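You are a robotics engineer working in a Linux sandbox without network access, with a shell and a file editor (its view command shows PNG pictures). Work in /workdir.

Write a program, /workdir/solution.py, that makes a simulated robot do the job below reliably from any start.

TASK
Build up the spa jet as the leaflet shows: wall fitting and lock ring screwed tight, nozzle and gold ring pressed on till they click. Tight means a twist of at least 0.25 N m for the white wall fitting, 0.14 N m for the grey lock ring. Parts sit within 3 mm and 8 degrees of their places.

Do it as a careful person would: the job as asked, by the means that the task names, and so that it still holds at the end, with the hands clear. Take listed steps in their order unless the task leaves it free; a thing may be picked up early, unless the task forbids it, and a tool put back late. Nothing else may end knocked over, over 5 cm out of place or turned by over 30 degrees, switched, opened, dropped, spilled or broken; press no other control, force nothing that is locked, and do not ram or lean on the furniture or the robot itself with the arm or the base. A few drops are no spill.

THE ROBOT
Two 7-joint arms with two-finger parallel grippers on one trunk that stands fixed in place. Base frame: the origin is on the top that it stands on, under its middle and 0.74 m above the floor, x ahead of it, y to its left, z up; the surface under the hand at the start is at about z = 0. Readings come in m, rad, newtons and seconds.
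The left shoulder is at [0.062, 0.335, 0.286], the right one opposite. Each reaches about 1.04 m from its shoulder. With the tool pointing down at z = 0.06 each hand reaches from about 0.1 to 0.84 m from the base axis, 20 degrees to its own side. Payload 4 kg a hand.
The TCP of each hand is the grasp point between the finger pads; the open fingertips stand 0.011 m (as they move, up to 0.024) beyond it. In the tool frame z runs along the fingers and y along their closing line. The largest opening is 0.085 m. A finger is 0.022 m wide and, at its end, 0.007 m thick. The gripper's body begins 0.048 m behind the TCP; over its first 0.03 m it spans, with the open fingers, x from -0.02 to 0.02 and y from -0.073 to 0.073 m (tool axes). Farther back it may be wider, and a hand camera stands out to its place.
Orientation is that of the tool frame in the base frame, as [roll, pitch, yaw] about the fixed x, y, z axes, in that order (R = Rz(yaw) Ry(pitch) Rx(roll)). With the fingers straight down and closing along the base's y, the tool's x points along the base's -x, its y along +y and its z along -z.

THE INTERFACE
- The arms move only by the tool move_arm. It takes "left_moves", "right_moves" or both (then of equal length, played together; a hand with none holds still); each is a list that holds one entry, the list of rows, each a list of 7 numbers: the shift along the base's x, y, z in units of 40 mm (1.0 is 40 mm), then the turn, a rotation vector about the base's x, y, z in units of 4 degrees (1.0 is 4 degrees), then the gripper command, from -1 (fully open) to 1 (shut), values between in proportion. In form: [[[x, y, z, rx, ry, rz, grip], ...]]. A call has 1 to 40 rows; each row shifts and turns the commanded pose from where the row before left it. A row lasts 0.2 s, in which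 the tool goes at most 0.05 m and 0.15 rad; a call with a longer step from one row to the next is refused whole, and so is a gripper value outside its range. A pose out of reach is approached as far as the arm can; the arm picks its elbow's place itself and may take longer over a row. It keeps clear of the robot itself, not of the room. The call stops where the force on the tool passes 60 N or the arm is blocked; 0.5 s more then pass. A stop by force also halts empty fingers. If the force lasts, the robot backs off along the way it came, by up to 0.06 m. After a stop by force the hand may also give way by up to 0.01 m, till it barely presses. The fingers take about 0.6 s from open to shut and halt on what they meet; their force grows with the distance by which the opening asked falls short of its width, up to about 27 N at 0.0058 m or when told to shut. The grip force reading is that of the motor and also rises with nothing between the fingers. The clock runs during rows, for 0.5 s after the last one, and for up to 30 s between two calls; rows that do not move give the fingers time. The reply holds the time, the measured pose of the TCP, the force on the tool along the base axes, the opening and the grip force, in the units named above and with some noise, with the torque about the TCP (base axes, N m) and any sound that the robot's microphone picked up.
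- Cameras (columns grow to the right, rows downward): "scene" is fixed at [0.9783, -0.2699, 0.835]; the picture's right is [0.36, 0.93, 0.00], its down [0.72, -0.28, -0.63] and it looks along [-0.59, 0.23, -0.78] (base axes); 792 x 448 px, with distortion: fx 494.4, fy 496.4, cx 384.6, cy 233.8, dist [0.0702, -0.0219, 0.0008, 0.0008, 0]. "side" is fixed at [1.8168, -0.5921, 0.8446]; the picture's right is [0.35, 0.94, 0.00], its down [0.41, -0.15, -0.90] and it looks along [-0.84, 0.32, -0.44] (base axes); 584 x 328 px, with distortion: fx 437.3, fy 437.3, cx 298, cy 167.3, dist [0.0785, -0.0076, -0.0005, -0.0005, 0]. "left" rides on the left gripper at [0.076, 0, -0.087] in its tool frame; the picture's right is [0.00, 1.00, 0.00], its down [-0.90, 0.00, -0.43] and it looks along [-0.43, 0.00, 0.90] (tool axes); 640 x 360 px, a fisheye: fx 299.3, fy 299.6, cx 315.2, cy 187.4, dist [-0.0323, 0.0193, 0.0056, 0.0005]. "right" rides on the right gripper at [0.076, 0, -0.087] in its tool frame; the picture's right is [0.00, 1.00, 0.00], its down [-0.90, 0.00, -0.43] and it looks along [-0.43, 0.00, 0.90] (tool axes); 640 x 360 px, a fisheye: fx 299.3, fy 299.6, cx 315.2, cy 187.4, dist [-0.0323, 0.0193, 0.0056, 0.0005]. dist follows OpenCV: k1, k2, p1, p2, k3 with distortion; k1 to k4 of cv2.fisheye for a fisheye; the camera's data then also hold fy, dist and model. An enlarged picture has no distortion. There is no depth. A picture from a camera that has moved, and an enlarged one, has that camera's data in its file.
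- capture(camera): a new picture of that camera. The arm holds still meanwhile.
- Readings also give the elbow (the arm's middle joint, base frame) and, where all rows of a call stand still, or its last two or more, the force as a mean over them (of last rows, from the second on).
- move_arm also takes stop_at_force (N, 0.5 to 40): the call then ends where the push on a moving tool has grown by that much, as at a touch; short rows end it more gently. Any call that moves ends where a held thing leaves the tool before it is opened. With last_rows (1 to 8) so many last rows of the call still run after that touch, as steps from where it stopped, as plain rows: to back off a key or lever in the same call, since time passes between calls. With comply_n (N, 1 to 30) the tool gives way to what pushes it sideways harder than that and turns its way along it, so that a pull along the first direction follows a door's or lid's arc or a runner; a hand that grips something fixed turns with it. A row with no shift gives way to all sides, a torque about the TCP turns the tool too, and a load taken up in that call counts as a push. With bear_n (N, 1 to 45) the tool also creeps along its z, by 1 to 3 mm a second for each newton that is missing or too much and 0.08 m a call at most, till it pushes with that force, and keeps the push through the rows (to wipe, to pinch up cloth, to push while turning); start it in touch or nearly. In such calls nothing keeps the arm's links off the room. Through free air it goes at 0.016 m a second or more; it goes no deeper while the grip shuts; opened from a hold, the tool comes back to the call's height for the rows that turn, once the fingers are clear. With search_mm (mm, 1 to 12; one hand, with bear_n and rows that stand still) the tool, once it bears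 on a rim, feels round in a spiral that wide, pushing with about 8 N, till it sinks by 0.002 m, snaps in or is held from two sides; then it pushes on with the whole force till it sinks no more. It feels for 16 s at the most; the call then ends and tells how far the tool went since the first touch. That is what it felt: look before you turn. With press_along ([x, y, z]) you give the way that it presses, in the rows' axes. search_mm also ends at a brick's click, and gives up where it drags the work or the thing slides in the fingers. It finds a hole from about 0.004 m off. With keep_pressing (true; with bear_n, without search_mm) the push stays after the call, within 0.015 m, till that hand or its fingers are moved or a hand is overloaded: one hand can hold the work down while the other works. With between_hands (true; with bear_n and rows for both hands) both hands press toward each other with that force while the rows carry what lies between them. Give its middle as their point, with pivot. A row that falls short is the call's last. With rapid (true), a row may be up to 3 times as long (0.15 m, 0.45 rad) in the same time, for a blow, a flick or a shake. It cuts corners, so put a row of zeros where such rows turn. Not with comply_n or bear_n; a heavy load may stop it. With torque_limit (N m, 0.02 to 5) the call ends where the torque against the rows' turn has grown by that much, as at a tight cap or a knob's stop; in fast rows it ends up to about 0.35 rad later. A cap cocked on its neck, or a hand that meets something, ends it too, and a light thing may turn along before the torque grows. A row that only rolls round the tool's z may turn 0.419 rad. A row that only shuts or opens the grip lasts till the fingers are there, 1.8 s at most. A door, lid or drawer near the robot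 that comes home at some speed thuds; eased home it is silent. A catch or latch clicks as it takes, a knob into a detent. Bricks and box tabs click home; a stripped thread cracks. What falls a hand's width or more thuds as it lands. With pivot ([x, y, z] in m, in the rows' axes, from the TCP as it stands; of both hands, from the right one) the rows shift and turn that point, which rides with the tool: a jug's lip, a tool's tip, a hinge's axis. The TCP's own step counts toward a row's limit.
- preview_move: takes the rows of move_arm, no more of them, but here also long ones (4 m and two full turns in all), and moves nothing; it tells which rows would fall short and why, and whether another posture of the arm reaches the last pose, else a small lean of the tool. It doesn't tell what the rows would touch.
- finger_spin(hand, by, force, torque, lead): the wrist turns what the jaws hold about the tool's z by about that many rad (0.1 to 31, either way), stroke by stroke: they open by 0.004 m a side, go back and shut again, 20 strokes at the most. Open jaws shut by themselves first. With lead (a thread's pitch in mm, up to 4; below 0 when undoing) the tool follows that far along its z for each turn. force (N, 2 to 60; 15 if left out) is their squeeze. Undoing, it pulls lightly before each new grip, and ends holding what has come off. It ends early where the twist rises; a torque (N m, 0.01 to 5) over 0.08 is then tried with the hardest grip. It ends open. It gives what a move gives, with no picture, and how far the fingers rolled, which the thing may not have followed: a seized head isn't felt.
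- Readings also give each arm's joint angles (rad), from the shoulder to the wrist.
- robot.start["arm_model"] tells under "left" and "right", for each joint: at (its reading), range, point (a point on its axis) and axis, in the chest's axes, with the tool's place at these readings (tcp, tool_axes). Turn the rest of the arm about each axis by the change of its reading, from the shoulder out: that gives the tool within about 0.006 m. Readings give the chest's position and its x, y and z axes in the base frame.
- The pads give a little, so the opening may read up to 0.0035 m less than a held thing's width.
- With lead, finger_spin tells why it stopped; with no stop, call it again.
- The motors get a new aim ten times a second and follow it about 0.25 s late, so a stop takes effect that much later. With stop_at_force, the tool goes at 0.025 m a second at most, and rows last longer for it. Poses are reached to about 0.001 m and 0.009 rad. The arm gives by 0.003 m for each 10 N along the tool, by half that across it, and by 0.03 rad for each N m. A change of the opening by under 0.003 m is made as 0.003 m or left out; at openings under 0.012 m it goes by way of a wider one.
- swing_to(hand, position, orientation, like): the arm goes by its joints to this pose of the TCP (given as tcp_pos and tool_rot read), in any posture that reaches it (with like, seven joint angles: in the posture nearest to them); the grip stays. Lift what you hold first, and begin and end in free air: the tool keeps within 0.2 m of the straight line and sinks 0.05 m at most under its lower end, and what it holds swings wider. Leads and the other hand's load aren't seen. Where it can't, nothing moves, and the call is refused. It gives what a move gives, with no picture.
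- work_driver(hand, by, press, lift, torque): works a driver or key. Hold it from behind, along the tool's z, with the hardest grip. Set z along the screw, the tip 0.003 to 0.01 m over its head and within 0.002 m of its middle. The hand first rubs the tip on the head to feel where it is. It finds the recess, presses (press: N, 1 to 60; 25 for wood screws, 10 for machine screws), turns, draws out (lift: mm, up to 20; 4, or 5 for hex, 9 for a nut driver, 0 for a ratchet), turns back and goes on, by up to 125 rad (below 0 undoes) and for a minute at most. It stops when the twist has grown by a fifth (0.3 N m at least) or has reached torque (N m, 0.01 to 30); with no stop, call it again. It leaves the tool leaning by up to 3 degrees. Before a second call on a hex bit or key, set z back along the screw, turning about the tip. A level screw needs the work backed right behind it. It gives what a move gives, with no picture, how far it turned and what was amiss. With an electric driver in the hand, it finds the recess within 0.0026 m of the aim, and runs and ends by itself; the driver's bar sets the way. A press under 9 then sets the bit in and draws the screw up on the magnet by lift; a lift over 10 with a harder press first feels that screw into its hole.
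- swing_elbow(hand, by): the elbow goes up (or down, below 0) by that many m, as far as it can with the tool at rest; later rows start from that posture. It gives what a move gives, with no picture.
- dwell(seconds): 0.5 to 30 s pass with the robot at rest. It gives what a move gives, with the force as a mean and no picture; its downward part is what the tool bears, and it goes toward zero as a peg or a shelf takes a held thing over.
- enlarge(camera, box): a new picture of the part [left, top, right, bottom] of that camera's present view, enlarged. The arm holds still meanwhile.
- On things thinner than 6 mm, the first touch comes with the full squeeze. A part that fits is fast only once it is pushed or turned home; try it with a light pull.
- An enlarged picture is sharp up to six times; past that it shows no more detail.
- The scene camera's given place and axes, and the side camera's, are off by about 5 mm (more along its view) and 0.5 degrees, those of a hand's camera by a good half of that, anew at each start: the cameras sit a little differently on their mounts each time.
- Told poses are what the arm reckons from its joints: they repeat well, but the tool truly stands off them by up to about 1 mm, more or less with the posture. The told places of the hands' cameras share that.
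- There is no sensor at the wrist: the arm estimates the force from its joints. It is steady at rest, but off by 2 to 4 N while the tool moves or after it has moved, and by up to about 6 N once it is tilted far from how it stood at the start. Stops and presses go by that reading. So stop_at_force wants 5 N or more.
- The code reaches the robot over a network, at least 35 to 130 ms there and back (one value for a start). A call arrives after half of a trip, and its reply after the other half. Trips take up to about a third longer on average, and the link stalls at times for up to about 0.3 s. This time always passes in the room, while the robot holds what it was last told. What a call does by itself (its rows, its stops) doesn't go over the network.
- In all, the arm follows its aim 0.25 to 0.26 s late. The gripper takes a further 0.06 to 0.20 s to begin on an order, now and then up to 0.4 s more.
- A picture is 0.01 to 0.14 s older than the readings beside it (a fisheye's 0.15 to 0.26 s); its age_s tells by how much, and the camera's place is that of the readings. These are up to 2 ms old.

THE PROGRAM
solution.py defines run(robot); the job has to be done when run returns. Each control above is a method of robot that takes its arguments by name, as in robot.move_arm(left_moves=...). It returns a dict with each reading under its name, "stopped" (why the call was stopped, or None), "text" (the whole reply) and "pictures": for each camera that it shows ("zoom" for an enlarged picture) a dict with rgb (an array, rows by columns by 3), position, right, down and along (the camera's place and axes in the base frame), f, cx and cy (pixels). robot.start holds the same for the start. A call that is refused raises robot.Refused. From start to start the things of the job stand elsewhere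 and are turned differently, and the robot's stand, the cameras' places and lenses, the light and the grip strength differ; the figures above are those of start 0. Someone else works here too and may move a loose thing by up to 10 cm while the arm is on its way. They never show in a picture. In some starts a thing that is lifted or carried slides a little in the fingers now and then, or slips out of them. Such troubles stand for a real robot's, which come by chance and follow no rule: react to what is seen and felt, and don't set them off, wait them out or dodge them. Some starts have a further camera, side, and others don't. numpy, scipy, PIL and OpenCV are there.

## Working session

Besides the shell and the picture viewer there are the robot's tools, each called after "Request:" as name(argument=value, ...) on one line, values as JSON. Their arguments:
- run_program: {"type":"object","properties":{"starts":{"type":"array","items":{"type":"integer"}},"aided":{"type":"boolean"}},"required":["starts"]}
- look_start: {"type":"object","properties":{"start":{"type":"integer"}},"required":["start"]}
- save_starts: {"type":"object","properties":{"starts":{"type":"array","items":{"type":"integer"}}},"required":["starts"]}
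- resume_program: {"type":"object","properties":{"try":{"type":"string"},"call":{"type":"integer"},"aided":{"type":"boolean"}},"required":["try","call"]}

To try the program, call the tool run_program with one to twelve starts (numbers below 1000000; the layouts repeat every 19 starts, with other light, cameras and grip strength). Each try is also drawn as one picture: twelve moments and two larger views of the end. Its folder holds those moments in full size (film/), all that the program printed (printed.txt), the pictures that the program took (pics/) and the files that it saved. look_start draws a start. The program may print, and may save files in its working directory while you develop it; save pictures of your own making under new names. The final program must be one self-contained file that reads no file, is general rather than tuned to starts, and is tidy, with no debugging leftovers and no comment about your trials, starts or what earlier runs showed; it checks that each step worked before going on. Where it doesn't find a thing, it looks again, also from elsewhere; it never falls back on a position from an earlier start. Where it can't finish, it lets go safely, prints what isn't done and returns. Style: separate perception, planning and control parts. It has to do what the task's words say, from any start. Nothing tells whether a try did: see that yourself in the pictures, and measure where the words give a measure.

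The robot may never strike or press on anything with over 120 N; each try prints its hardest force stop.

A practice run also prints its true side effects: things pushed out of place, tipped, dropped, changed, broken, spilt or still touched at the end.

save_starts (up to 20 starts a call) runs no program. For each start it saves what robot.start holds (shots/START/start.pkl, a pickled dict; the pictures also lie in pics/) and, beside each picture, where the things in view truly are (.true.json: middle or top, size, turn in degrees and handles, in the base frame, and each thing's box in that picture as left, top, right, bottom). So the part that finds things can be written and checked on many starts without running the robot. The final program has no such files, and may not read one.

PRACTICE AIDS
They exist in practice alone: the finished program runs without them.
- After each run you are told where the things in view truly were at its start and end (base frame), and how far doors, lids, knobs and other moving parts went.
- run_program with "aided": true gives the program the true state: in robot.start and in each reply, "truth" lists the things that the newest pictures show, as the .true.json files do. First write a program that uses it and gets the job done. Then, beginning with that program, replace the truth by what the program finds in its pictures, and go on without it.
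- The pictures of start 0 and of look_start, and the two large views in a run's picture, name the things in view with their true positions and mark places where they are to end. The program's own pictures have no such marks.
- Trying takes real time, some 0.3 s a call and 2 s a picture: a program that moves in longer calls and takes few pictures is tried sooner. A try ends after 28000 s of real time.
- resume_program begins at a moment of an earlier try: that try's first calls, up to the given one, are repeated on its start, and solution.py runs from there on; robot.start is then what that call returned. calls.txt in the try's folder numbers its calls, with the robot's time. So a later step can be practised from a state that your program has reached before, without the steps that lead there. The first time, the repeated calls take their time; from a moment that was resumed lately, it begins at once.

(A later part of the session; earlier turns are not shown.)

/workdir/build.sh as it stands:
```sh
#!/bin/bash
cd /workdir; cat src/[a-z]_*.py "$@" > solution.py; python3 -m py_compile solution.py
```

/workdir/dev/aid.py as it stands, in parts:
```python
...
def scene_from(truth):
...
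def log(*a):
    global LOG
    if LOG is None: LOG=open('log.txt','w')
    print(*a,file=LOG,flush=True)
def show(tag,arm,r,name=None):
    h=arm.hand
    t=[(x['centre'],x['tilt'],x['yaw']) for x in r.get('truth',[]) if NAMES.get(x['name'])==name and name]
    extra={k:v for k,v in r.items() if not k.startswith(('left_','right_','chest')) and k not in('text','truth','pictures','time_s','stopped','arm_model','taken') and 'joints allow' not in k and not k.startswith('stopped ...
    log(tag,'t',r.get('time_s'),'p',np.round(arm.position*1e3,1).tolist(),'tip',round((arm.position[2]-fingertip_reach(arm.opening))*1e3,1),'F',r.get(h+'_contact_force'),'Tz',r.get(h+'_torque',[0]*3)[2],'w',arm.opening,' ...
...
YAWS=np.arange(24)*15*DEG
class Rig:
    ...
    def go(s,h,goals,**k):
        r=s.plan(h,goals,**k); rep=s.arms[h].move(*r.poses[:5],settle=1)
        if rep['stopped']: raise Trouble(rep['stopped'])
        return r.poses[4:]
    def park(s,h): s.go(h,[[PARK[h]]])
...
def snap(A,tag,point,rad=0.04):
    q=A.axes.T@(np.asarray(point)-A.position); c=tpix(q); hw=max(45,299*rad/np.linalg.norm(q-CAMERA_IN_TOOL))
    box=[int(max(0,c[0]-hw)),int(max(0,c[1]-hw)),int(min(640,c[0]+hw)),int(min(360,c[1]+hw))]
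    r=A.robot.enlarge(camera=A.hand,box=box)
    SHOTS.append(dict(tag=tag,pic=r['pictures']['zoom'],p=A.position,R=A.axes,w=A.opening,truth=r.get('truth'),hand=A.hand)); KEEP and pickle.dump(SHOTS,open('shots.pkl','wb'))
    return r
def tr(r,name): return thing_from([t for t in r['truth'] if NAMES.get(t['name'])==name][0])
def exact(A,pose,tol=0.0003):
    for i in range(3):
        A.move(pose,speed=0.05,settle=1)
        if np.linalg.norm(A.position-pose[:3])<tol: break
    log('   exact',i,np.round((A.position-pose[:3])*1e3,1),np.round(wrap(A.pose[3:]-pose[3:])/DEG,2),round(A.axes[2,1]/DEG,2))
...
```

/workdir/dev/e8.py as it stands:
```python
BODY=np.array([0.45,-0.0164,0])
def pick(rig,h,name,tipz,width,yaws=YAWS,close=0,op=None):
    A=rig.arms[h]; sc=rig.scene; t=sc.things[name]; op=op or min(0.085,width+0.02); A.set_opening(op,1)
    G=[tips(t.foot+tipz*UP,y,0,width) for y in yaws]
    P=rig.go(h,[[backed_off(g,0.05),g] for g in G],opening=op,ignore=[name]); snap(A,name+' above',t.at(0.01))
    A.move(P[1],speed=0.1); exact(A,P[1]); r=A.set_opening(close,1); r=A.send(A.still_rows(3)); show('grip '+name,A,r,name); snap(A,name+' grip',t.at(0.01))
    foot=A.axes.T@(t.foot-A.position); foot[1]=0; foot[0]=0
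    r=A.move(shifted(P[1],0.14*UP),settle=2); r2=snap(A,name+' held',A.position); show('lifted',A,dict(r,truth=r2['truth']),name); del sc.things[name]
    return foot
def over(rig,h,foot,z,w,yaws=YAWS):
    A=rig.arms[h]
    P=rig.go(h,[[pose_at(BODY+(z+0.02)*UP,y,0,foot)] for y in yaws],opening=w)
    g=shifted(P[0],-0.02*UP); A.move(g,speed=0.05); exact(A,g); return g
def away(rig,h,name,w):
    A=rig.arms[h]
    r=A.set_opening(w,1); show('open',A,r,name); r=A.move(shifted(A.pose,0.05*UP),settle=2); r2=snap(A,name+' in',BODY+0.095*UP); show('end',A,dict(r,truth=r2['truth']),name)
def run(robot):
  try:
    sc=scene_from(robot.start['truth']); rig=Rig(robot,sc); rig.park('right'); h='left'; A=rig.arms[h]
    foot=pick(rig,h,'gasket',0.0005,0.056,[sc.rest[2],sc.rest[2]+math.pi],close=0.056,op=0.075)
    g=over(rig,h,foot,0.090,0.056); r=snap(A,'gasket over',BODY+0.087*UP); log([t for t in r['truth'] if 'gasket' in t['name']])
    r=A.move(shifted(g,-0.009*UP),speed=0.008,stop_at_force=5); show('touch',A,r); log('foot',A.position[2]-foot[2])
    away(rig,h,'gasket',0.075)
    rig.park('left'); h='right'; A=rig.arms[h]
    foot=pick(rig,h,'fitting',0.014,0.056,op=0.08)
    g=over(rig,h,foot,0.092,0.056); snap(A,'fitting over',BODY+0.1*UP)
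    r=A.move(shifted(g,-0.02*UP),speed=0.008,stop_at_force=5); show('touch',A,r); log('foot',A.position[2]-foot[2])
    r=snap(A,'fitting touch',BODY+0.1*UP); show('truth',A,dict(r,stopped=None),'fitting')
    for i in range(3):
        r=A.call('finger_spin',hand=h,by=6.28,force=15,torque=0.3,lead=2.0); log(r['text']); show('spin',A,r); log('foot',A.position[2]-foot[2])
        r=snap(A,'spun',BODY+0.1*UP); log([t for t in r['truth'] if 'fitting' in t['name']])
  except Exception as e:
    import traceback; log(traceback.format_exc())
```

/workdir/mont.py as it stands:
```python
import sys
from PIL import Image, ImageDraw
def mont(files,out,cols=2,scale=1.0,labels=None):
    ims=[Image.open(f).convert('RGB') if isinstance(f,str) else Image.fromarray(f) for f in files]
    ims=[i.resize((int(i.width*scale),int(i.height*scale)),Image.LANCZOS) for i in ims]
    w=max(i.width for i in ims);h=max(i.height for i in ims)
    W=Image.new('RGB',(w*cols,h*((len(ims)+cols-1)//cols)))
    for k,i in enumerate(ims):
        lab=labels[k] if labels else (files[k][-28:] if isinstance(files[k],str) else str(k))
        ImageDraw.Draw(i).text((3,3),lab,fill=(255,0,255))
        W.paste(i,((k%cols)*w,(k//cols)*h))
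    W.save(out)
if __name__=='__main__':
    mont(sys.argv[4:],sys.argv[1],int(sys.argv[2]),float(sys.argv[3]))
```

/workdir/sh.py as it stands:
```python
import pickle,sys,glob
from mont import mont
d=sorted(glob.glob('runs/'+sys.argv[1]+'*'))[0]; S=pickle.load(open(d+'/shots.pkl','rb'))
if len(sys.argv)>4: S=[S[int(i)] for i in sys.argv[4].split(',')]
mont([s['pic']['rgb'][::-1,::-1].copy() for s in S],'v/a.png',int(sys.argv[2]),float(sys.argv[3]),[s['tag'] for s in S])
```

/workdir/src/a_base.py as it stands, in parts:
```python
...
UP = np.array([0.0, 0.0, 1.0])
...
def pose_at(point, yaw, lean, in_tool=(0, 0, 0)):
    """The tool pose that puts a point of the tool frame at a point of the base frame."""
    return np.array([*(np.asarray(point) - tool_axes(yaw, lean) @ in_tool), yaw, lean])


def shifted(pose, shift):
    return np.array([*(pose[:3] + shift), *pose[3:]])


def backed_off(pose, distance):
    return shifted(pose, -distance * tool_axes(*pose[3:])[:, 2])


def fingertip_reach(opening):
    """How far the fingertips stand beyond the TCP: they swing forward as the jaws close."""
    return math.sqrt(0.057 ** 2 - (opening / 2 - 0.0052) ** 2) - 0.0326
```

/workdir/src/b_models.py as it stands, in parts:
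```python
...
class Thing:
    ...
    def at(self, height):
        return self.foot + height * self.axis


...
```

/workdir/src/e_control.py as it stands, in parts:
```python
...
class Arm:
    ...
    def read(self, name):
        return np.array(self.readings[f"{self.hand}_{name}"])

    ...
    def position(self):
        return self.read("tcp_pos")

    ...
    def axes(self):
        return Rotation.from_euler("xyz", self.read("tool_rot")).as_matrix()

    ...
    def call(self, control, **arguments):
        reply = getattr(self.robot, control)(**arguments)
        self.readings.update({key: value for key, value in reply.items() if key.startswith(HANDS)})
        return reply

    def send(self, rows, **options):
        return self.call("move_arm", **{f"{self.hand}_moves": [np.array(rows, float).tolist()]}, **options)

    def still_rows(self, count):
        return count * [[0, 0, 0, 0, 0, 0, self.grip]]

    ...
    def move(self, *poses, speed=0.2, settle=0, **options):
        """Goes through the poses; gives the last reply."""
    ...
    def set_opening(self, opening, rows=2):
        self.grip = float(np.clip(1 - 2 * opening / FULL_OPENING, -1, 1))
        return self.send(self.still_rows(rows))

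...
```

Request:
run_program(starts=[0], aided=true)

```text
start 0: the program ran to its end; ended at 154 s after 48 calls; force stops 0; side effects: none; picture: runs/012_start0/film.png
truly, at the start (base frame, m): black gasket middle [0.157, -0.121, 0.011], turned 10.0 degrees; red ball seat middle [0.501, -0.16, 0.009], turned -139.0 degrees; silver eyeball middle [0.382, -0.119, 0.021], turned 43.0 degrees; blue nozzle middle [0.396, 0.126, 0.009], turned -115.0 degrees; white wall fitting middle [0.156, 0.074, 0.018], turned -98.0 degrees; grey lock ring middle [0.631, 0.025, 0.015], turned 102.0 degrees; gold face ring middle [0.726, -0.006, 0.009], turned 83.0 degrees; spa jet leaflet middle [0.498, 0.283, 0.133], turned 6.0 degrees; jet parts block middle [0.26, -0.016, 0.008], turned 0.0 degrees
truly, at the end (base frame, m): black gasket middle [0.157, -0.121, 0.011], turned 10.0 degrees; red ball seat middle [0.501, -0.16, 0.009], turned -139.0 degrees; silver eyeball middle [0.382, -0.119, 0.021], turned 43.0 degrees; blue nozzle middle [0.396, 0.126, 0.009], turned -115.0 degrees; white wall fitting middle [0.45, -0.016, 0.092], turned -113.0 degrees; grey lock ring middle [0.631, 0.025, 0.015], turned 102.0 degrees; gold face ring middle [0.726, -0.006, 0.009], turned 83.0 degrees; jet parts block middle [0.26, -0.016, 0.008], turned 0.0 degrees; spa jet leaflet middle [0.498, 0.283, 0.133], turned 6.0 degrees; gasket rest middle [0.157, -0.12, 0.004], turned 10.0 degrees
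```

```bash
cd /workdir && cat runs/012*/log.txt
```

```text
   exact 0 [ 0.1 -0.1  0.3] [-0.17  0.06] 0.38
grip gasket t 13.9 p [157.2, -121.1, 28.8] tip 9.4 F [-1.8, 0.1, 0.8] Tz 0.07 w 0.0569 g 0.7   [([0.157, -0.121, 0.011], 0, 10.0)]
lifted t 15.9 p [156.7, -120.6, 169.1] tip 149.5 F [-0.2, 0.3, 0.7] Tz -0.02 w 0.0564 g 0.1   [([0.157, -0.121, 0.011], 0, 10.0)]
   exact 2 [-0.1 -0.3  0.6] [-0.01 -0.11] 0.03
[{'name': 'black gasket', 'centre': [0.157, -0.121, 0.011], 'size': [0.058, 0.058, 0.005], 'yaw': 10.0, 'tilt': 0, 'foot_top_z': [0.008, 0.013]}, {'name': 'gasket rest', 'centre': [0.157, -0.12, 0.004], 'size': [0.08, 0.036, 0.008], 'yaw': 10.0, 'tilt': 0, 'foot_top_z': [0.0, 0.008]}]
touch t 25.5 p [450.2, -16.2, 100.6] tip 81.0 F [-1.6, 0.0, 1.2] Tz 0.0 w 0.0564 g 0.3   
foot 0.08029975656351775
open t 26.5 p [450.1, -16.2, 100.7] tip 86.5 F [-2.3, 0.4, 0.3] Tz 0.07 w 0.0756 g 0.1   [([0.157, -0.121, 0.011], 0, 10.0)]
end t 27.9 p [450.0, -16.2, 150.6] tip 136.4 F [-1.3, -0.4, 0.0] Tz 0.02 w 0.0756 g 0.0   [([0.157, -0.121, 0.011], 0, 10.0)]
   exact 2 [ 0.   0.5 -0.2] [0.44 0.11] 0.03
grip fitting t 48.0 p [155.9, 74.2, 33.8] tip 14.2 F [-0.7, -1.1, 0.6] Tz 0.14 w 0.0564 g 26.6   [([0.156, 0.074, 0.018], 0, -98.0)]
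lifted t 50.0 p [156.1, 73.8, 174.1] tip 154.5 F [-0.3, -0.4, -0.7] Tz 0.06 w 0.0564 g 26.2   [([0.156, 0.074, 0.158], 1, -98.0)]
   exact 2 [-0.3  0.1 -0.3] [ 0.01 -0.11] -0.21
touch t 60.0 p [449.7, -16.0, 117.1] tip 97.5 F [0.5, -1.0, 1.8] Tz 0.13 w 0.0564 g 26.1 stopped in row 8 (right hand): the force on the tool changed by as much as   
foot 0.08379959165761365
truth t None p [449.7, -16.0, 117.1] tip 97.5 F None Tz 0 w 0.0564 g None  {'3.02 times; it has an f, cx and cy of its own': ''} [([0.45, -0.016, 0.101], 0, -114.0)]
time_s: 82.2
left_tcp_pos: [0.4202, 0.3007, 0.7799]
left_tool_rot: [-3.133, 1.136, -3.136]
left_contact_force: [-1.9, 2.7, -2.2]
left_mean force: [-1.86, 2.7, -2.18]
left_torque: [-0.37, -0.57, -0.32]
left_gripper_width: 0.0756
left_gripper_force: 0.1
left_joint angles: [0.272, -0.325, -0.016, 1.094, 0.267, 1.264, 2.929]
left_elbow: [-0.0682, 0.3709, 0.685]
right_tcp_pos: [0.45, -0.016, 0.1147]
right_tool_rot: [-3.138, 0.003, -0.262]
right_contact_force: [-0.3, -0.3, -0.6]
right_mean force: [-0.21, -0.23, -0.59]
right_torque: [-0.1, 0.02, 0.09]
right_gripper_width: 0.0703
right_gripper_force: 0.1
right_joint angles: [-1.843, -1.049, -1.794, 1.571, -1.042, 1.381, -0.101]
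right_elbow: [0.147, 0.028, 0.4899]
chest position: [0.0001, 0.0001, 0.2858]
chest axes: [[1.0, 0.0, 0.0], [0.0, 1.0, 0.0], [0.0, 0.0, 1.0]]
fingers rolled: 6.283
strokes: 3
spin t 82.2 p [450.0, -16.0, 114.7] tip 98.8 F [-0.3, -0.3, -0.6] Tz 0.09 w 0.0703 g 0.1  {'fingers rolled': 6.283, 'strokes': 3} 
foot 0.08139959165761365
[{'name': 'white wall fitting', 'centre': [0.45, -0.016, 0.098], 'size': [0.057, 0.057, 0.035], 'yaw': -114.0, 'tilt': 0, 'foot_top_z': [0.08, 0.115]}]
time_s: 114.6
left_tcp_pos: [0.4202, 0.3007, 0.7799]
left_tool_rot: [-3.133, 1.136, -3.136]
left_contact_force: [-1.8, 2.7, -2.2]
left_mean force: [-1.89, 2.76, -2.14]
left_torque: [-0.37, -0.56, -0.31]
left_gripper_width: 0.0756
left_gripper_force: 0.0
left_joint angles: [0.272, -0.325, -0.016, 1.094, 0.267, 1.264, 2.929]
left_elbow: [-0.0682, 0.3709, 0.685]
right_tcp_pos: [0.4491, -0.016, 0.1121]
right_tool_rot: [-3.135, 0.002, -0.255]
right_contact_force: [0.3, 0.0, 0.9]
right_mean force: [0.58, 0.11, 0.81]
right_torque: [-0.05, 0.18, 0.03]
right_gripper_width: 0.0703
right_gripper_force: 0.1
right_joint angles: [-1.847, -1.033, -1.822, 1.58, -1.03, 1.353, -0.099]
right_elbow: [0.1471, 0.0237, 0.496]
chest position: [0.0001, 0.0001, 0.2858]
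chest axes: [[1.0, 0.0, 0.0], [0.0, 1.0, 0.0], [0.0, 0.0, 1.0]]
fingers rolled: 6.283
strokes: 4
spin t 114.6 p [449.1, -16.0, 112.1] tip 96.2 F [0.3, 0.0, 0.9] Tz 0.03 w 0.0703 g 0.1  {'fingers rolled': 6.283, 'strokes': 4} 
foot 0.07879959165761366
[{'name': 'white wall fitting', 'centre': [0.45, -0.016, 0.095], 'size': [0.057, 0.057, 0.035], 'yaw': -114.0, 'tilt': 0, 'foot_top_z': [0.077, 0.112]}]
time_s: 153.8
left_tcp_pos: [0.4202, 0.3007, 0.7799]
left_tool_rot: [-3.133, 1.136, -3.136]
left_contact_force: [-1.9, 2.8, -2.3]
left_mean force: [-1.92, 2.76, -2.22]
left_torque: [-0.39, -0.57, -0.3]
left_gripper_width: 0.0756
left_gripper_force: 0.0
left_joint angles: [0.272, -0.325, -0.016, 1.094, 0.267, 1.264, 2.929]
left_elbow: [-0.0682, 0.3709, 0.685]
right_tcp_pos: [0.45, -0.0162, 0.1109]
right_tool_rot: [-3.129, 0.009, -0.141]
right_contact_force: [0.8, -1.0, 1.5]
right_mean force: [0.62, -1.11, 1.57]
right_torque: [0.11, 0.26, 0.16]
right_gripper_width: 0.0703
right_gripper_force: 0.0
right_joint angles: [-1.862, -1.021, -1.85, 1.578, -1.018, 1.339, 0.01]
right_elbow: [0.151, 0.0209, 0.5]
chest position: [0.0001, 0.0001, 0.2858]
chest axes: [[1.0, 0.0, 0.0], [0.0, 1.0, 0.0], [0.0, 0.0, 1.0]]
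fingers rolled: 5.812
strokes: 5
stopped: the twist at the wrist rose to the torque asked for
spin t 153.8 p [450.0, -16.2, 110.9] tip 95.0 F [0.8, -1.0, 1.5] Tz 0.16 w 0.0703 g 0.0 the twist at the wrist rose to the torque asked for {'fingers rolled': 5.812, 'strokes': 5} 
foot 0.07759959165761365
[{'name': 'white wall fitting', 'centre': [0.45, -0.016, 0.092], 'size': [0.057, 0.057, 0.035], 'yaw': -113.0, 'tilt': 0, 'foot_top_z': [0.074, 0.109]}]
```

```bash
cd /workdir && python3 sh.py 012 4 0.45 0,1,2,3,5,6,8,12
```

```text
(no output)
```

View /workdir/v/a.png

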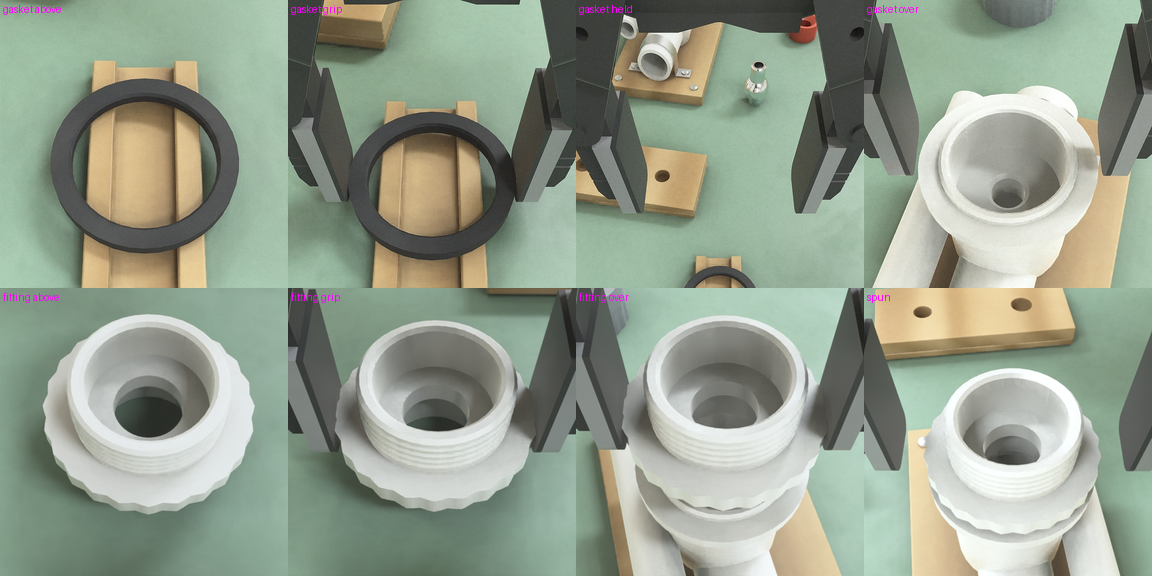

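```bash
cd /workdir && python3 - <<'EOF'
s=open('dev/e8.py').read()
i=s.index('def run(robot)')
s=s[:i]+'''def lower(A,g,foot,d,f=5):
    r=A.move(shifted(g,-d*UP),speed=0.008,stop_at_force=f); show('touch',A,r); log('foot',round(A.position[2]-foot[2],4))
def spin(A,name,torque,lead=3.0,by=25):
    r=A.call('finger_spin',hand=A.hand,by=by,force=15,torque=torque,lead=lead); show('spin',A,r)
    r=snap(A,'spun',BODY+0.1*UP); log([t for t in r['truth'] if name in t['name']])
def run(robot):
  try:
    sc=scene_from(robot.start['truth']); rig=Rig(robot,sc); rig.park('right'); h='left'; A=rig.arms[h]
    foot=pick(rig,h,'gasket',-0.001,0.052,[sc.rest[2],sc.rest[2]+math.pi],close=0.052,op=0.075)
    g=over(rig,h,foot,0.090,0.052); r=snap(A,'gasket over',BODY+0.087*UP); log([t for t in r['truth'] if 'gasket' in t['name']])
    lower(A,g,foot,0.003); snap(A,'gasket down',BODY+0.087*UP)
    away(rig,h,'gasket',0.075)
    rig.park('left'); h='right'; A=rig.arms[h]
    foot=pick(rig,h,'fitting',0.015,0.056,op=0.08)
    g=over(rig,h,foot,0.092,0.056); lower(A,g,foot,0.02)
    spin(A,'fitting',0.32); away(rig,h,'fitting',0.075); sc.stack_top=0.112
    foot=pick(rig,h,'seat',0.0125,0.032)
    g=over(rig,h,foot,0.115,0.032); snap(A,'seat over',BODY+0.11*UP); lower(A,g,foot,0.025); snap(A,'seat down',BODY+0.11*UP); away(rig,h,'seat',0.05)
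    foot=pick(rig,h,'eyeball',0.030,0.014)
    g=over(rig,h,foot,0.118,0.014); snap(A,'eye over',BODY+0.12*UP); lower(A,g,foot,0.03); snap(A,'eye down',BODY+0.12*UP); away(rig,h,'eyeball',0.03); sc.stack_top=0.14
    foot=pick(rig,h,'lock',0.008,0.05)
    g=over(rig,h,foot,0.145,0.05); snap(A,'lock over',BODY+0.14*UP); lower(A,g,foot,0.05); snap(A,'lock down',BODY+0.12*UP)
    spin(A,'lock',0.19); away(rig,h,'lock',0.075)
    foot=pick(rig,h,'gold',0.002,0.058,op=0.08)
    g=over(rig,h,foot,0.145,0.058); snap(A,'gold over',BODY+0.14*UP); lower(A,g,foot,0.05); snap(A,'gold down',BODY+0.12*UP)
    for f in (10,18,26):
        r=A.send(A.still_rows(8),bear_n=f); show(f'bear{f}',A,r,'gold'); log('foot',A.position[2]-foot[2])
    away(rig,h,'gold',0.08)
  except Exception as e:
    import traceback; log(traceback.format_exc())
'''
open('dev/e8.py','w').write(s)
EOF
./build.sh dev/aid.py dev/e8.py
```

```text
(no output)
```

Request:
run_program(starts=[0], aided=true)

```text
start 0: the program ran to its end; ended at 212 s after 118 calls; force stops 0; side effects: none; picture: runs/013_start0/film.png
truly, at the start (base frame, m): black gasket middle [0.157, -0.121, 0.011], turned 10.0 degrees; red ball seat middle [0.501, -0.16, 0.009], turned -139.0 degrees; silver eyeball middle [0.382, -0.119, 0.021], turned 43.0 degrees; blue nozzle middle [0.396, 0.126, 0.009], turned -115.0 degrees; white wall fitting middle [0.156, 0.074, 0.018], turned -98.0 degrees; grey lock ring middle [0.631, 0.025, 0.015], turned 102.0 degrees; gold face ring middle [0.726, -0.006, 0.009], turned 83.0 degrees; spa jet leaflet middle [0.498, 0.283, 0.133], turned 6.0 degrees; jet parts block middle [0.26, -0.016, 0.008], turned 0.0 degrees
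truly, at the end (base frame, m): black gasket middle [0.158, -0.123, 0.011], turned 10.0 degrees; red ball seat middle [0.45, -0.017, 0.104], turned -137.0 degrees; silver eyeball middle [0.45, -0.017, 0.123], turned 58.0 degrees; blue nozzle middle [0.396, 0.126, 0.009], turned -115.0 degrees; white wall fitting middle [0.45, -0.016, 0.092], turned -64.0 degrees; grey lock ring middle [0.56, 0.029, 0.025], turned 143.0 degrees; gold face ring middle [0.726, -0.006, 0.009], turned 83.0 degrees; jet parts block middle [0.26, -0.016, 0.008], turned 0.0 degrees; spa jet leaflet middle [0.498, 0.283, 0.133], turned 6.0 degrees; gasket rest middle [0.156, -0.119, 0.004], turned 10.0 degrees
```

```bash
cd /workdir && cut -c1-260 runs/013*/log.txt
```

```text
   exact 2 [0.  0.7 0.8] [ 0.12 -0.11] 0.09
grip gasket t 16.0 p [157.0, -120.2, 28.7] tip 8.5 F [-2.3, -0.5, -0.1] Tz -0.1 w 0.0533 g 0.7   [([0.157, -0.12, 0.011], 0, 10.0)]
lifted t 18.0 p [157.1, -121.1, 168.2] tip 147.8 F [-1.8, -0.3, -0.3] Tz -0.16 w 0.0523 g 0.0   [([0.158, -0.123, 0.011], 0, 10.0)]
   exact 2 [-0.9 -0.8  0.3] [-0.07  0.11] 0.09
[{'name': 'black gasket', 'centre': [0.158, -0.123, 0.011], 'size': [0.058, 0.058, 0.005], 'yaw': 10.0, 'tilt': 0, 'foot_top_z': [0.008, 0.013]}, {'name': 'gasket rest', 'centre': [0.156, -0.119, 0.004], 'size': [0.08, 0.036, 0.008], 'yaw': 10.0, 'tilt': 0, 'f
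touch t 26.8 p [450.0, -16.1, 106.8] tip 86.4 F [-2.7, -0.8, 0.5] Tz -0.04 w 0.0523 g 0.0   
foot 0.0866
open t 28.0 p [450.0, -16.1, 107.0] tip 92.7 F [-2.8, -0.7, 0.6] Tz -0.05 w 0.0751 g 0.1   [([0.158, -0.123, 0.011], 0, 10.0)]
end t 29.4 p [450.1, -16.1, 157.4] tip 143.1 F [-1.9, 0.3, 0.2] Tz -0.06 w 0.0751 g 0.1   [([0.158, -0.123, 0.011], 0, 10.0)]
   exact 2 [-0.1  0.9  0.4] [-0.21  0.11] -0.21
grip fitting t 49.4 p [155.8, 74.7, 35.4] tip 15.8 F [-0.2, -1.2, 1.1] Tz 0.02 w 0.0564 g 27.3   [([0.156, 0.075, 0.018], 0, -98.0)]
lifted t 51.4 p [156.3, 73.6, 175.1] tip 155.5 F [-0.9, -0.4, 0.2] Tz 0.07 w 0.0564 g 27.0   [([0.157, 0.074, 0.157], 0, -98.0)]
   exact 2 [0.2 0.3 0.1] [0.3 0.4] 0.21
touch t 61.4 p [449.5, -16.0, 118.3] tip 98.7 F [0.4, -2.2, 1.0] Tz 0.09 w 0.0564 g 26.6 stopped in row 9 (right hand): the force on the tool changed by as much as   
foot 0.0834
spin t 126.3 p [449.6, -15.9, 111.5] tip 95.6 F [0.4, -1.4, 1.1] Tz 0.01 w 0.0703 g 0.2  {'fingers rolled': 17.977, 'strokes': 6} 
[{'name': 'white wall fitting', 'centre': [0.45, -0.016, 0.092], 'size': [0.057, 0.057, 0.035], 'yaw': -64.0, 'tilt': 0, 'foot_top_z': [0.074, 0.109]}]
open t 127.5 p [449.5, -15.9, 111.5] tip 97.3 F [0.4, -1.4, 0.8] Tz 0.02 w 0.0756 g 0.0   [([0.45, -0.016, 0.092], 0, -64.0)]
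end t 128.9 p [449.7, -16.2, 161.4] tip 147.2 F [-0.1, -0.4, -0.3] Tz -0.01 w 0.0756 g 0.1   [([0.45, -0.016, 0.092], 0, -64.0)]
   exact 0 [0.  0.  0.1] [ 0.17 -0.11] -0.21
grip seat t 138.2 p [501.1, -160.2, 36.2] tip 12.8 F [-0.4, 0.2, 1.5] Tz 0.1 w 0.0312 g 26.6   [([0.501, -0.16, 0.009], 0, -139.0)]
lifted t 140.2 p [500.3, -159.9, 175.5] tip 152.1 F [-0.7, -1.5, 0.2] Tz 0.16 w 0.0312 g 26.7   [([0.5, -0.16, 0.149], 0, -139.0)]
   exact 2 [-0.6  0.4 -0.1] [-0.11 -0.11] -0.32
touch t 150.4 p [450.3, -16.0, 133.1] tip 109.7 F [-0.3, 1.0, 2.6] Tz 0.05 w 0.0312 g 26.4 stopped in row 14 (right hand): the force on the tool changed by as much as  
foot 0.0969
open t 151.6 p [450.3, -16.0, 133.0] tip 112.2 F [0.3, 0.9, 2.0] Tz 0.06 w 0.0504 g 0.0   [([0.45, -0.016, 0.104], 0, -137.0)]
end t 153.0 p [449.9, -15.6, 182.8] tip 162.0 F [-1.0, -2.3, 0.5] Tz -0.01 w 0.0504 g 0.1   [([0.45, -0.016, 0.104], 0, -137.0)]
   exact 2 [ 0.   0.2 -0.5] [-0.12 -0.17] 0.21
grip eyeball t 163.5 p [382.2, -118.9, 53.9] tip 29.5 F [0.1, 0.5, -0.9] Tz 0.12 w 0.0137 g 26.9   [([0.382, -0.119, 0.021], 1, 43.0)]
lifted t 165.6 p [381.8, -119.0, 195.1] tip 170.7 F [-0.3, -0.4, -0.2] Tz -0.01 w 0.0137 g 26.6   [([0.382, -0.119, 0.162], 1, 43.0)]
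   exact 2 [ 0.3 -0.1  0.3] [ 0.01 -0.17] 0.03
touch t 175.9 p [450.0, -16.4, 155.7] tip 131.3 F [-0.4, 0.2, 0.8] Tz 0.18 w 0.0137 g 27.3 stopped in row 14 (right hand): the force on the tool changed by as much as  
foot 0.1018
open t 177.1 p [450.0, -16.4, 155.6] tip 132.1 F [-0.5, 0.3, 0.2] Tz 0.2 w 0.0305 g 0.0   [([0.45, -0.017, 0.123], 0, 58.0)]
end t 178.5 p [449.8, -16.7, 205.5] tip 182.0 F [0.9, -0.9, 0.1] Tz 0.02 w 0.0305 g 0.0   [([0.45, -0.017, 0.123], 0, 58.0)]
   exact 2 [0.4 0.3 0.5] [-0.02  0.  ] 0.21
grip lock t 193.9 p [631.4, 25.4, 29.7] tip 5.5 F [0.2, 0.2, 0.8] Tz 0.05 w 0.0 g 16.2   [([0.56, 0.029, 0.025], 90, 143.0)]
lifted t 195.9 p [631.5, 24.9, 169.1] tip 144.9 F [-1.3, -1.0, 0.7] Tz 0.16 w 0.0 g 16.5   [([0.56, 0.029, 0.025], 90, 143.0)]
   exact 2 [-0.3  0.3 -0.3] [-0.42  0.17] -0.02
touch t 205.1 p [449.6, -16.1, 167.4] tip 143.2 F [0.6, 0.1, 2.1] Tz 0.04 w 0.0 g 17.1 stopped in row 8 (right hand): the force on the tool changed by as much as   
foot 0.138
spin t 207.4 p [449.6, -16.1, 167.4] tip 143.2 F [0.4, 0.2, 1.6] Tz 0.03 w 0.0 g 16.5 the jaws are shut, and hold nothing {'fingers rolled': 0.0, 'strokes': 0} 
[{'name': 'grey lock ring', 'centre': [0.56, 0.029, 0.025], 'size': [0.05, 0.05, 0.029], 'yaw': 143.0, 'tilt': 90, 'foot_top_z': [-0.004, 0.054]}, {'name': 'jet parts block', 'centre': [0.26, -0.016, 0.008], 'size': [0.06, 0.14, 0.015], 'yaw': 0.0, 'tilt': 0, 
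open t 209.0 p [449.6, -16.2, 167.4] tip 153.2 F [0.5, 0.3, 1.3] Tz 0.05 w 0.0756 g 0.1   [([0.56, 0.029, 0.025], 90, 143.0)]
end t 210.5 p [450.0, -16.4, 217.0] tip 202.8 F [0.3, -0.9, 0.4] Tz 0.05 w 0.0756 g 0.1   [([0.56, 0.029, 0.025], 90, 143.0)]
Traceback (most recent call last):
  File "solution.py", line 543, in run
    foot=pick(rig,h,'gold',0.002,0.058,op=0.08)
  File "solution.py", line 508, in pick
    P=rig.go(h,[[backed_off(g,0.05),g] for g in G],opening=op,ignore=[name]); snap(A,name+' above',t.at(0.01))
  File "solution.py", line 483, in go
    r=s.plan(h,goals,**k); rep=s.arms[h].move(*r.poses[:5],settle=1)
  File "solution.py", line 480, in plan
    if not r: raise Trouble('no route')
              ^^^^^^^^^^^^^^^^^^^^^^^^^
<run_path>.Trouble: no route
```

```bash
cd /workdir && python3 -c "
import pickle;print([(i,s['tag']) for i,s in enumerate(pickle.load(open('runs/013_start0/shots.pkl','rb')))])"; python3 sh.py 013 4 0.45 1,2,12,14,19,22,23,24; grep -n "" runs/013*/calls.txt | sed -n 100,112p
```

```text
[(0, 'gasket above'), (1, 'gasket grip'), (2, 'gasket held'), (3, 'gasket over'), (4, 'gasket down'), (5, 'gasket in'), (6, 'fitting above'), (7, 'fitting grip'), (8, 'fitting held'), (9, 'spun'), (10, 'fitting in'), (11, 'seat above'), (12, 'seat grip'), (13, 'seat held'), (14, 'seat over'), (15, 'seat down'), (16, 'seat in'), (17, 'eyeball above'), (18, 'eyeball grip'), (19, 'eyeball held'), (20, 'eye over'), (21, 'eye down'), (22, 'eyeball in'), (23, 'lock above'), (24, 'lock grip'), (25, 'lock held'), (26, 'lock over'), (27, 'lock down'), (28, 'spun'), (29, 'lock in')]
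100:100 192.6 s move_arm
101:101 193.9 s move_arm
102:102 194.0 s enlarge
103:103 195.9 s move_arm
104:104 196.0 s enlarge
105:105 198.6 s move_arm
106:106 199.6 s move_arm
107:107 200.6 s move_arm
108:108 201.7 s move_arm
109:109 202.7 s move_arm
110:110 202.8 s enlarge
111:111 205.1 s move_arm
112:112 205.3 s enlarge
```

View /workdir/v/a.png

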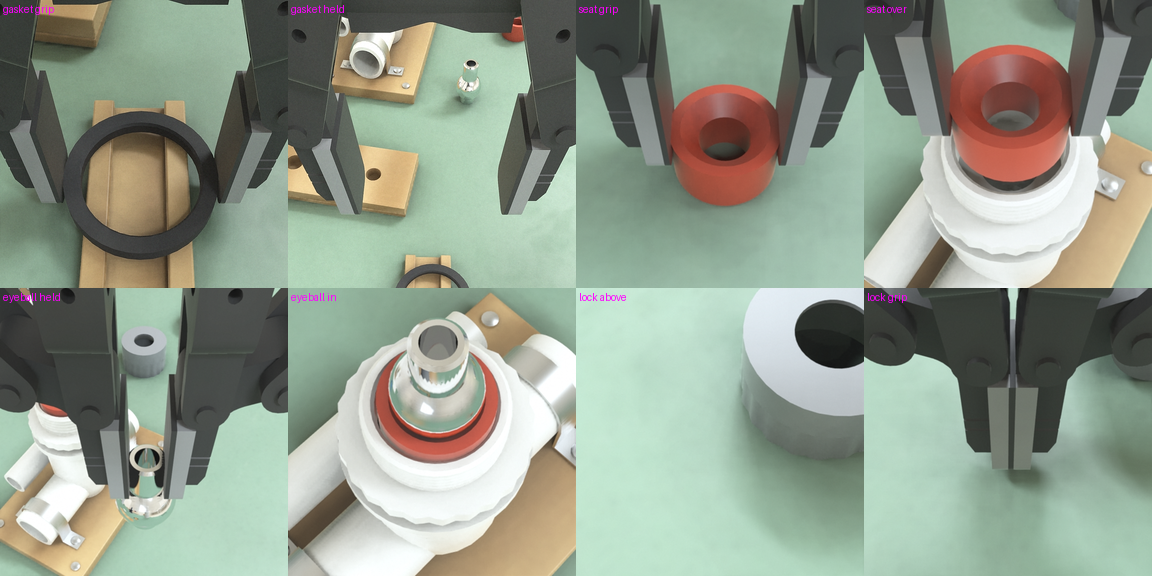

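```bash
cd /workdir && python3 - <<'EOF'
s=open('dev/e8.py').read()
a=s.index("def pick"); b=s.index("def over")
s=s[:a]+'''def pick(rig,h,name,tipz,width,yaws=YAWS,close=0,op=None,side=0):
    A=rig.arms[h]; sc=rig.scene; op=op or min(0.085,width+0.02); A.set_opening(op,1)
    for i in range(2):
        t=sc.things[name]
        G=[pose_at(t.foot+tipz*UP,y,0,[0,side,fingertip_reach(width)]) for y in yaws]
        P=rig.go(h,[[backed_off(g,0.06),g] for g in G],opening=op,ignore=[name]); r=snap(A,name+' above',t.at(0.01)); sc.things[name]=tr(A.robot.capture(camera=h),name)
        if np.linalg.norm(sc.things[name].foot-t.foot)<0.0005: break
    A.move(P[1],speed=0.1); exact(A,P[1]); r=A.set_opening(close,1); r=A.send(A.still_rows(3)); show('grip '+name,A,r,name); snap(A,name+' grip',t.at(0.01))
    foot=A.axes.T@(t.foot-A.position); foot[1]=side; foot[0]=0
    r=A.move(shifted(P[1],0.16*UP),settle=2); r2=snap(A,name+' held',A.position+A.axes@foot); show('lifted',A,dict(r,truth=r2['truth']),name); del sc.things[name]
    log('  in hand',np.round(A.axes.T@(tr(r2,name).foot-A.position)*1e3,1),foot*1e3)
    return A.axes.T@(tr(r2,name).foot-A.position) if side else foot
'''+s[b:]
s=s.replace("pick(rig,h,'gasket',-0.001,0.052,[sc.rest[2],sc.rest[2]+math.pi],close=0.052,op=0.075)","pick(rig,h,'gasket',0.0012,0.009,[sc.rest[2],sc.rest[2]+math.pi],op=0.02,side=0.0245)")
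s=s.replace("lower(A,g,foot,0.003)","lower(A,g,foot,0.008)").replace("away(rig,h,'gasket',0.075)","away(rig,h,'gasket',0.02)").replace("0.090,0.052","0.090,0.009")
open('dev/e8.py','w').write(s)
EOF
./build.sh dev/aid.py dev/e8.py
```

```text
(no output)
```

Request:
run_program(starts=[0], aided=true)

```text
start 0: the program ran to its end; ended at 278 s after 123 calls; force stops 0; side effects: none; picture: runs/014_start0/film.png
truly, at the start (base frame, m): black gasket middle [0.157, -0.121, 0.011], turned 10.0 degrees; red ball seat middle [0.501, -0.16, 0.009], turned -139.0 degrees; silver eyeball middle [0.382, -0.119, 0.021], turned 43.0 degrees; blue nozzle middle [0.396, 0.126, 0.009], turned -115.0 degrees; white wall fitting middle [0.156, 0.074, 0.018], turned -98.0 degrees; grey lock ring middle [0.631, 0.025, 0.015], turned 102.0 degrees; gold face ring middle [0.726, -0.006, 0.009], turned 83.0 degrees; spa jet leaflet middle [0.498, 0.283, 0.133], turned 6.0 degrees; jet parts block middle [0.26, -0.016, 0.008], turned 0.0 degrees
truly, at the end (base frame, m): black gasket middle [0.171, -0.118, 0.011], turned -20.0 degrees; red ball seat middle [0.45, -0.016, 0.104], turned -122.0 degrees; silver eyeball middle [0.45, -0.016, 0.123], turned 59.0 degrees; blue nozzle middle [0.396, 0.126, 0.009], turned -115.0 degrees; white wall fitting middle [0.45, -0.016, 0.092], turned -64.0 degrees; grey lock ring middle [0.45, -0.016, 0.114], turned -96.0 degrees; gold face ring middle [0.726, -0.006, 0.009], turned 83.0 degrees; jet parts block middle [0.26, -0.016, 0.008], turned 0.0 degrees; spa jet leaflet middle [0.498, 0.283, 0.133], turned 6.0 degrees; gasket rest middle [0.164, -0.111, 0.004], turned -2.0 degrees
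```

```bash
cd /workdir && grep -v exact runs/014*/log.txt | cut -c1-220 | grep -v -E "seat|eyeball"; python3 -c "
import pickle;print([(i,s['tag']) for i,s in enumerate(pickle.load(open('runs/014_start0/shots.pkl','rb')))])"
```

```text
grip gasket t 16.5 p [161.9, -145.1, 35.1] tip 10.7 F [-1.1, 0.9, 0.9] Tz -0.16 w 0.0079 g 26.8   [([0.158, -0.12, 0.011], 0, 8.0)]
lifted t 17.8 p [160.8, -145.4, 125.4] tip 101.2 F [-1.8, 0.6, -1.5] Tz -0.12 w 0.0 g 21.6 stopped in row 3 (left hand): the held thing left the tool; the commanded p  [([0.171, -0.118, 0.011], 0, -20.0)]
  in hand [-14.6  26.3 116.7] [ 0.        24.5       26.6391169]
[{'name': 'black gasket', 'centre': [0.171, -0.118, 0.011], 'size': [0.058, 0.058, 0.005], 'yaw': -20.0, 'tilt': 0, 'foot_top_z': [0.008, 0.013]}, {'name': 'gasket rest', 'centre': [0.164, -0.111, 0.004], 'size': [0.08, 
touch t 27.1 p [443.3, -45.7, 199.2] tip 175.0 F [-0.7, 0.4, 0.1] Tz -0.05 w 0.0 g 22.2   
foot 0.0825
open t 28.5 p [443.2, -45.7, 199.0] tip 174.8 F [-0.7, 0.4, 0.0] Tz -0.05 w 0.0199 g 0.1   [([0.171, -0.118, 0.011], 0, -20.0)]
end t 29.9 p [443.6, -45.8, 249.1] tip 224.9 F [-1.6, 0.4, -0.5] Tz -0.09 w 0.0199 g 0.1   [([0.171, -0.118, 0.011], 0, -20.0)]
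grip fitting t 50.5 p [156.3, 74.0, 34.5] tip 14.9 F [-0.3, -0.3, 1.7] Tz 0.09 w 0.0564 g 26.8   [([0.156, 0.074, 0.018], 0, -98.0)]
lifted t 52.6 p [155.4, 73.4, 195.1] tip 175.5 F [-0.2, -0.7, -0.2] Tz -0.01 w 0.0564 g 26.7   [([0.156, 0.074, 0.178], 0, -98.0)]
  in hand [-0.5  0.6 34.6] [ 0.          0.         33.99932613]
touch t 62.3 p [449.7, -16.2, 117.7] tip 98.1 F [-0.5, -0.4, 1.5] Tz 0.0 w 0.0564 g 26.0 stopped in row 8 (right hand): the force on the tool changed by as much as   
foot 0.0837
spin t 127.5 p [450.1, -16.1, 110.0] tip 94.1 F [-0.2, -0.4, 1.0] Tz 0.01 w 0.0703 g 0.0  {'fingers rolled': 17.977, 'strokes': 6} 
[{'name': 'white wall fitting', 'centre': [0.45, -0.016, 0.092], 'size': [0.057, 0.057, 0.035], 'yaw': -64.0, 'tilt': 0, 'foot_top_z': [0.074, 0.109]}]
open t 128.8 p [450.1, -16.1, 110.0] tip 95.8 F [-0.2, -0.3, 1.4] Tz 0.02 w 0.0756 g 0.1   [([0.45, -0.016, 0.092], 0, -64.0)]
end t 130.2 p [450.5, -15.9, 159.8] tip 145.6 F [0.6, -1.0, 0.5] Tz 0.03 w 0.0756 g 0.1   [([0.45, -0.016, 0.092], 0, -64.0)]
lifted t 143.2 p [501.2, -159.9, 195.5] tip 172.1 F [0.3, -1.3, -1.0] Tz 0.07 w 0.0312 g 26.8   [([0.5, -0.16, 0.168], 0, -138.0)]
  in hand [ 1.1  0.5 36.5] [ 0.          0.         36.29568901]
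touch t 151.5 p [449.6, -16.5, 133.0] tip 109.6 F [1.2, 0.8, 2.8] Tz 0.21 w 0.0312 g 26.8 stopped in row 14 (right hand): the force on the tool changed by as much as  
foot 0.0967
open t 152.7 p [449.5, -16.6, 132.9] tip 112.1 F [0.9, 0.8, 2.4] Tz 0.2 w 0.0504 g 0.0   [([0.449, -0.016, 0.104], 0, -122.0)]
end t 154.1 p [449.7, -16.7, 182.6] tip 161.8 F [-0.3, 0.2, -0.2] Tz 0.05 w 0.0504 g 0.0   [([0.449, -0.016, 0.104], 0, -122.0)]
lifted t 167.2 p [382.1, -119.5, 215.4] tip 191.0 F [-0.2, -1.5, -0.4] Tz 0.05 w 0.0139 g 27.1   [([0.383, -0.119, 0.182], 2, 43.0)]
  in hand [ 0.  -0.3 54.4] [ 0.          0.         53.89310716]
touch t 177.1 p [449.5, -16.3, 155.6] tip 131.2 F [0.5, -1.0, 1.7] Tz 0.05 w 0.0139 g 26.7 stopped in row 13 (right hand): the force on the tool changed by as much as  
foot 0.1017
open t 178.3 p [449.5, -16.3, 155.6] tip 132.0 F [0.6, -0.9, 1.4] Tz 0.05 w 0.0295 g 0.0   [([0.45, -0.016, 0.123], 1, 59.0)]
end t 179.7 p [449.9, -16.7, 206.0] tip 182.4 F [-0.7, -0.6, -0.5] Tz 0.12 w 0.0295 g 0.0   [([0.45, -0.016, 0.123], 1, 59.0)]
grip lock t 194.5 p [631.3, 24.7, 29.5] tip 8.4 F [-0.3, -0.3, 0.6] Tz 0.03 w 0.0487 g 27.1   [([0.631, 0.024, 0.015], 0, 102.0)]
lifted t 196.5 p [630.9, 24.6, 189.3] tip 168.2 F [0.5, -0.9, 0.1] Tz 0.17 w 0.0487 g 26.5   [([0.631, 0.025, 0.174], 0, 102.0)]
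  in hand [ 0.3 -0.1 30.1] [ 0.          0.         29.24955672]
touch t 209.4 p [450.3, -16.1, 134.7] tip 113.6 F [0.1, -0.8, 2.2] Tz 0.1 w 0.0487 g 26.8 stopped in row 26 (right hand): the force on the tool changed by as much as  
foot 0.1055
spin t 273.8 p [450.3, -15.9, 129.5] tip 114.4 F [-0.5, -1.1, -0.4] Tz -0.01 w 0.0727 g 0.2  {'fingers rolled': 16.057, 'strokes': 6} 
[{'name': 'grey lock ring', 'centre': [0.45, -0.016, 0.114], 'size': [0.05, 0.05, 0.029], 'yaw': -96.0, 'tilt': 0, 'foot_top_z': [0.099, 0.128]}, {'name': 'jet parts block', 'centre': [0.26, -0.016, 0.008], 'size': [0.06
open t 275.3 p [450.3, -15.9, 129.4] tip 115.2 F [-0.5, -1.1, -0.3] Tz -0.03 w 0.0756 g 0.1   [([0.45, -0.016, 0.114], 0, -96.0)]
end t 276.7 p [450.1, -15.4, 178.9] tip 164.7 F [0.4, 0.1, 0.4] Tz 0.06 w 0.0756 g 0.1   [([0.45, -0.016, 0.114], 0, -96.0)]
Traceback (most recent call last):
  File "solution.py", line 547, in run
    foot=pick(rig,h,'gold',0.002,0.058,op=0.08)
  File "solution.py", line 510, in pick
    P=rig.go(h,[[backed_off(g,0.06),g] for g in G],opening=op,ignore=[name]); r=snap(A,name+' above',t.at(0.01)); sc.things[name]=tr(A.robot.capture(camera=h),name)
  File "solution.py", line 483, in go
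    r=s.plan(h,goals,**k); rep=s.arms[h].move(*r.poses[:5],settle=1)
  File "solution.py", line 480, in plan
    if not r: raise Trouble('no route')
              ^^^^^^^^^^^^^^^^^^^^^^^^^
<run_path>.Trouble: no route

[(0, 'gasket above'), (1, 'gasket grip'), (2, 'gasket held'), (3, 'gasket over'), (4, 'gasket down'), (5, 'gasket in'), (6, 'fitting above'), (7, 'fitting grip'), (8, 'fitting held'), (9, 'spun'), (10, 'fitting in'), (11, 'seat above'), (12, 'seat grip'), (13, 'seat held'), (14, 'seat over'), (15, 'seat down'), (16, 'seat in'), (17, 'eyeball above'), (18, 'eyeball grip'), (19, 'eyeball held'), (20, 'eye over'), (21, 'eye down'), (22, 'eyeball in'), (23, 'lock above'), (24, 'lock grip'), (25, 'lock held'), (26, 'lock over'), (27, 'lock down'), (28, 'spun'), (29, 'lock in')]
```

```bash
cd /workdir && python3 sh.py 014 4 0.45 0,1,2,26; ls runs/014*/film | head -20; sed -n 1,14p runs/014*/calls.txt
```

```text
00_0s.png
01_11s.png
02_22s.png
03_35s.png
04_49s.png
05_62s.png
06_128s.png
07_143s.png
08_160s.png
09_180s.png
10_200s.png
11_278s.png
1 3.9 s move_arm
2 5.3 s move_arm
3 9.4 s move_arm
4 9.6 s enlarge
5 9.8 s capture
6 11.0 s move_arm
7 12.0 s move_arm
8 13.1 s move_arm
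9 14.1 s move_arm
10 15.3 s move_arm
11 16.5 s move_arm
12 16.7 s enlarge
13 17.8 s move_arm
14 17.9 s enlarge
```

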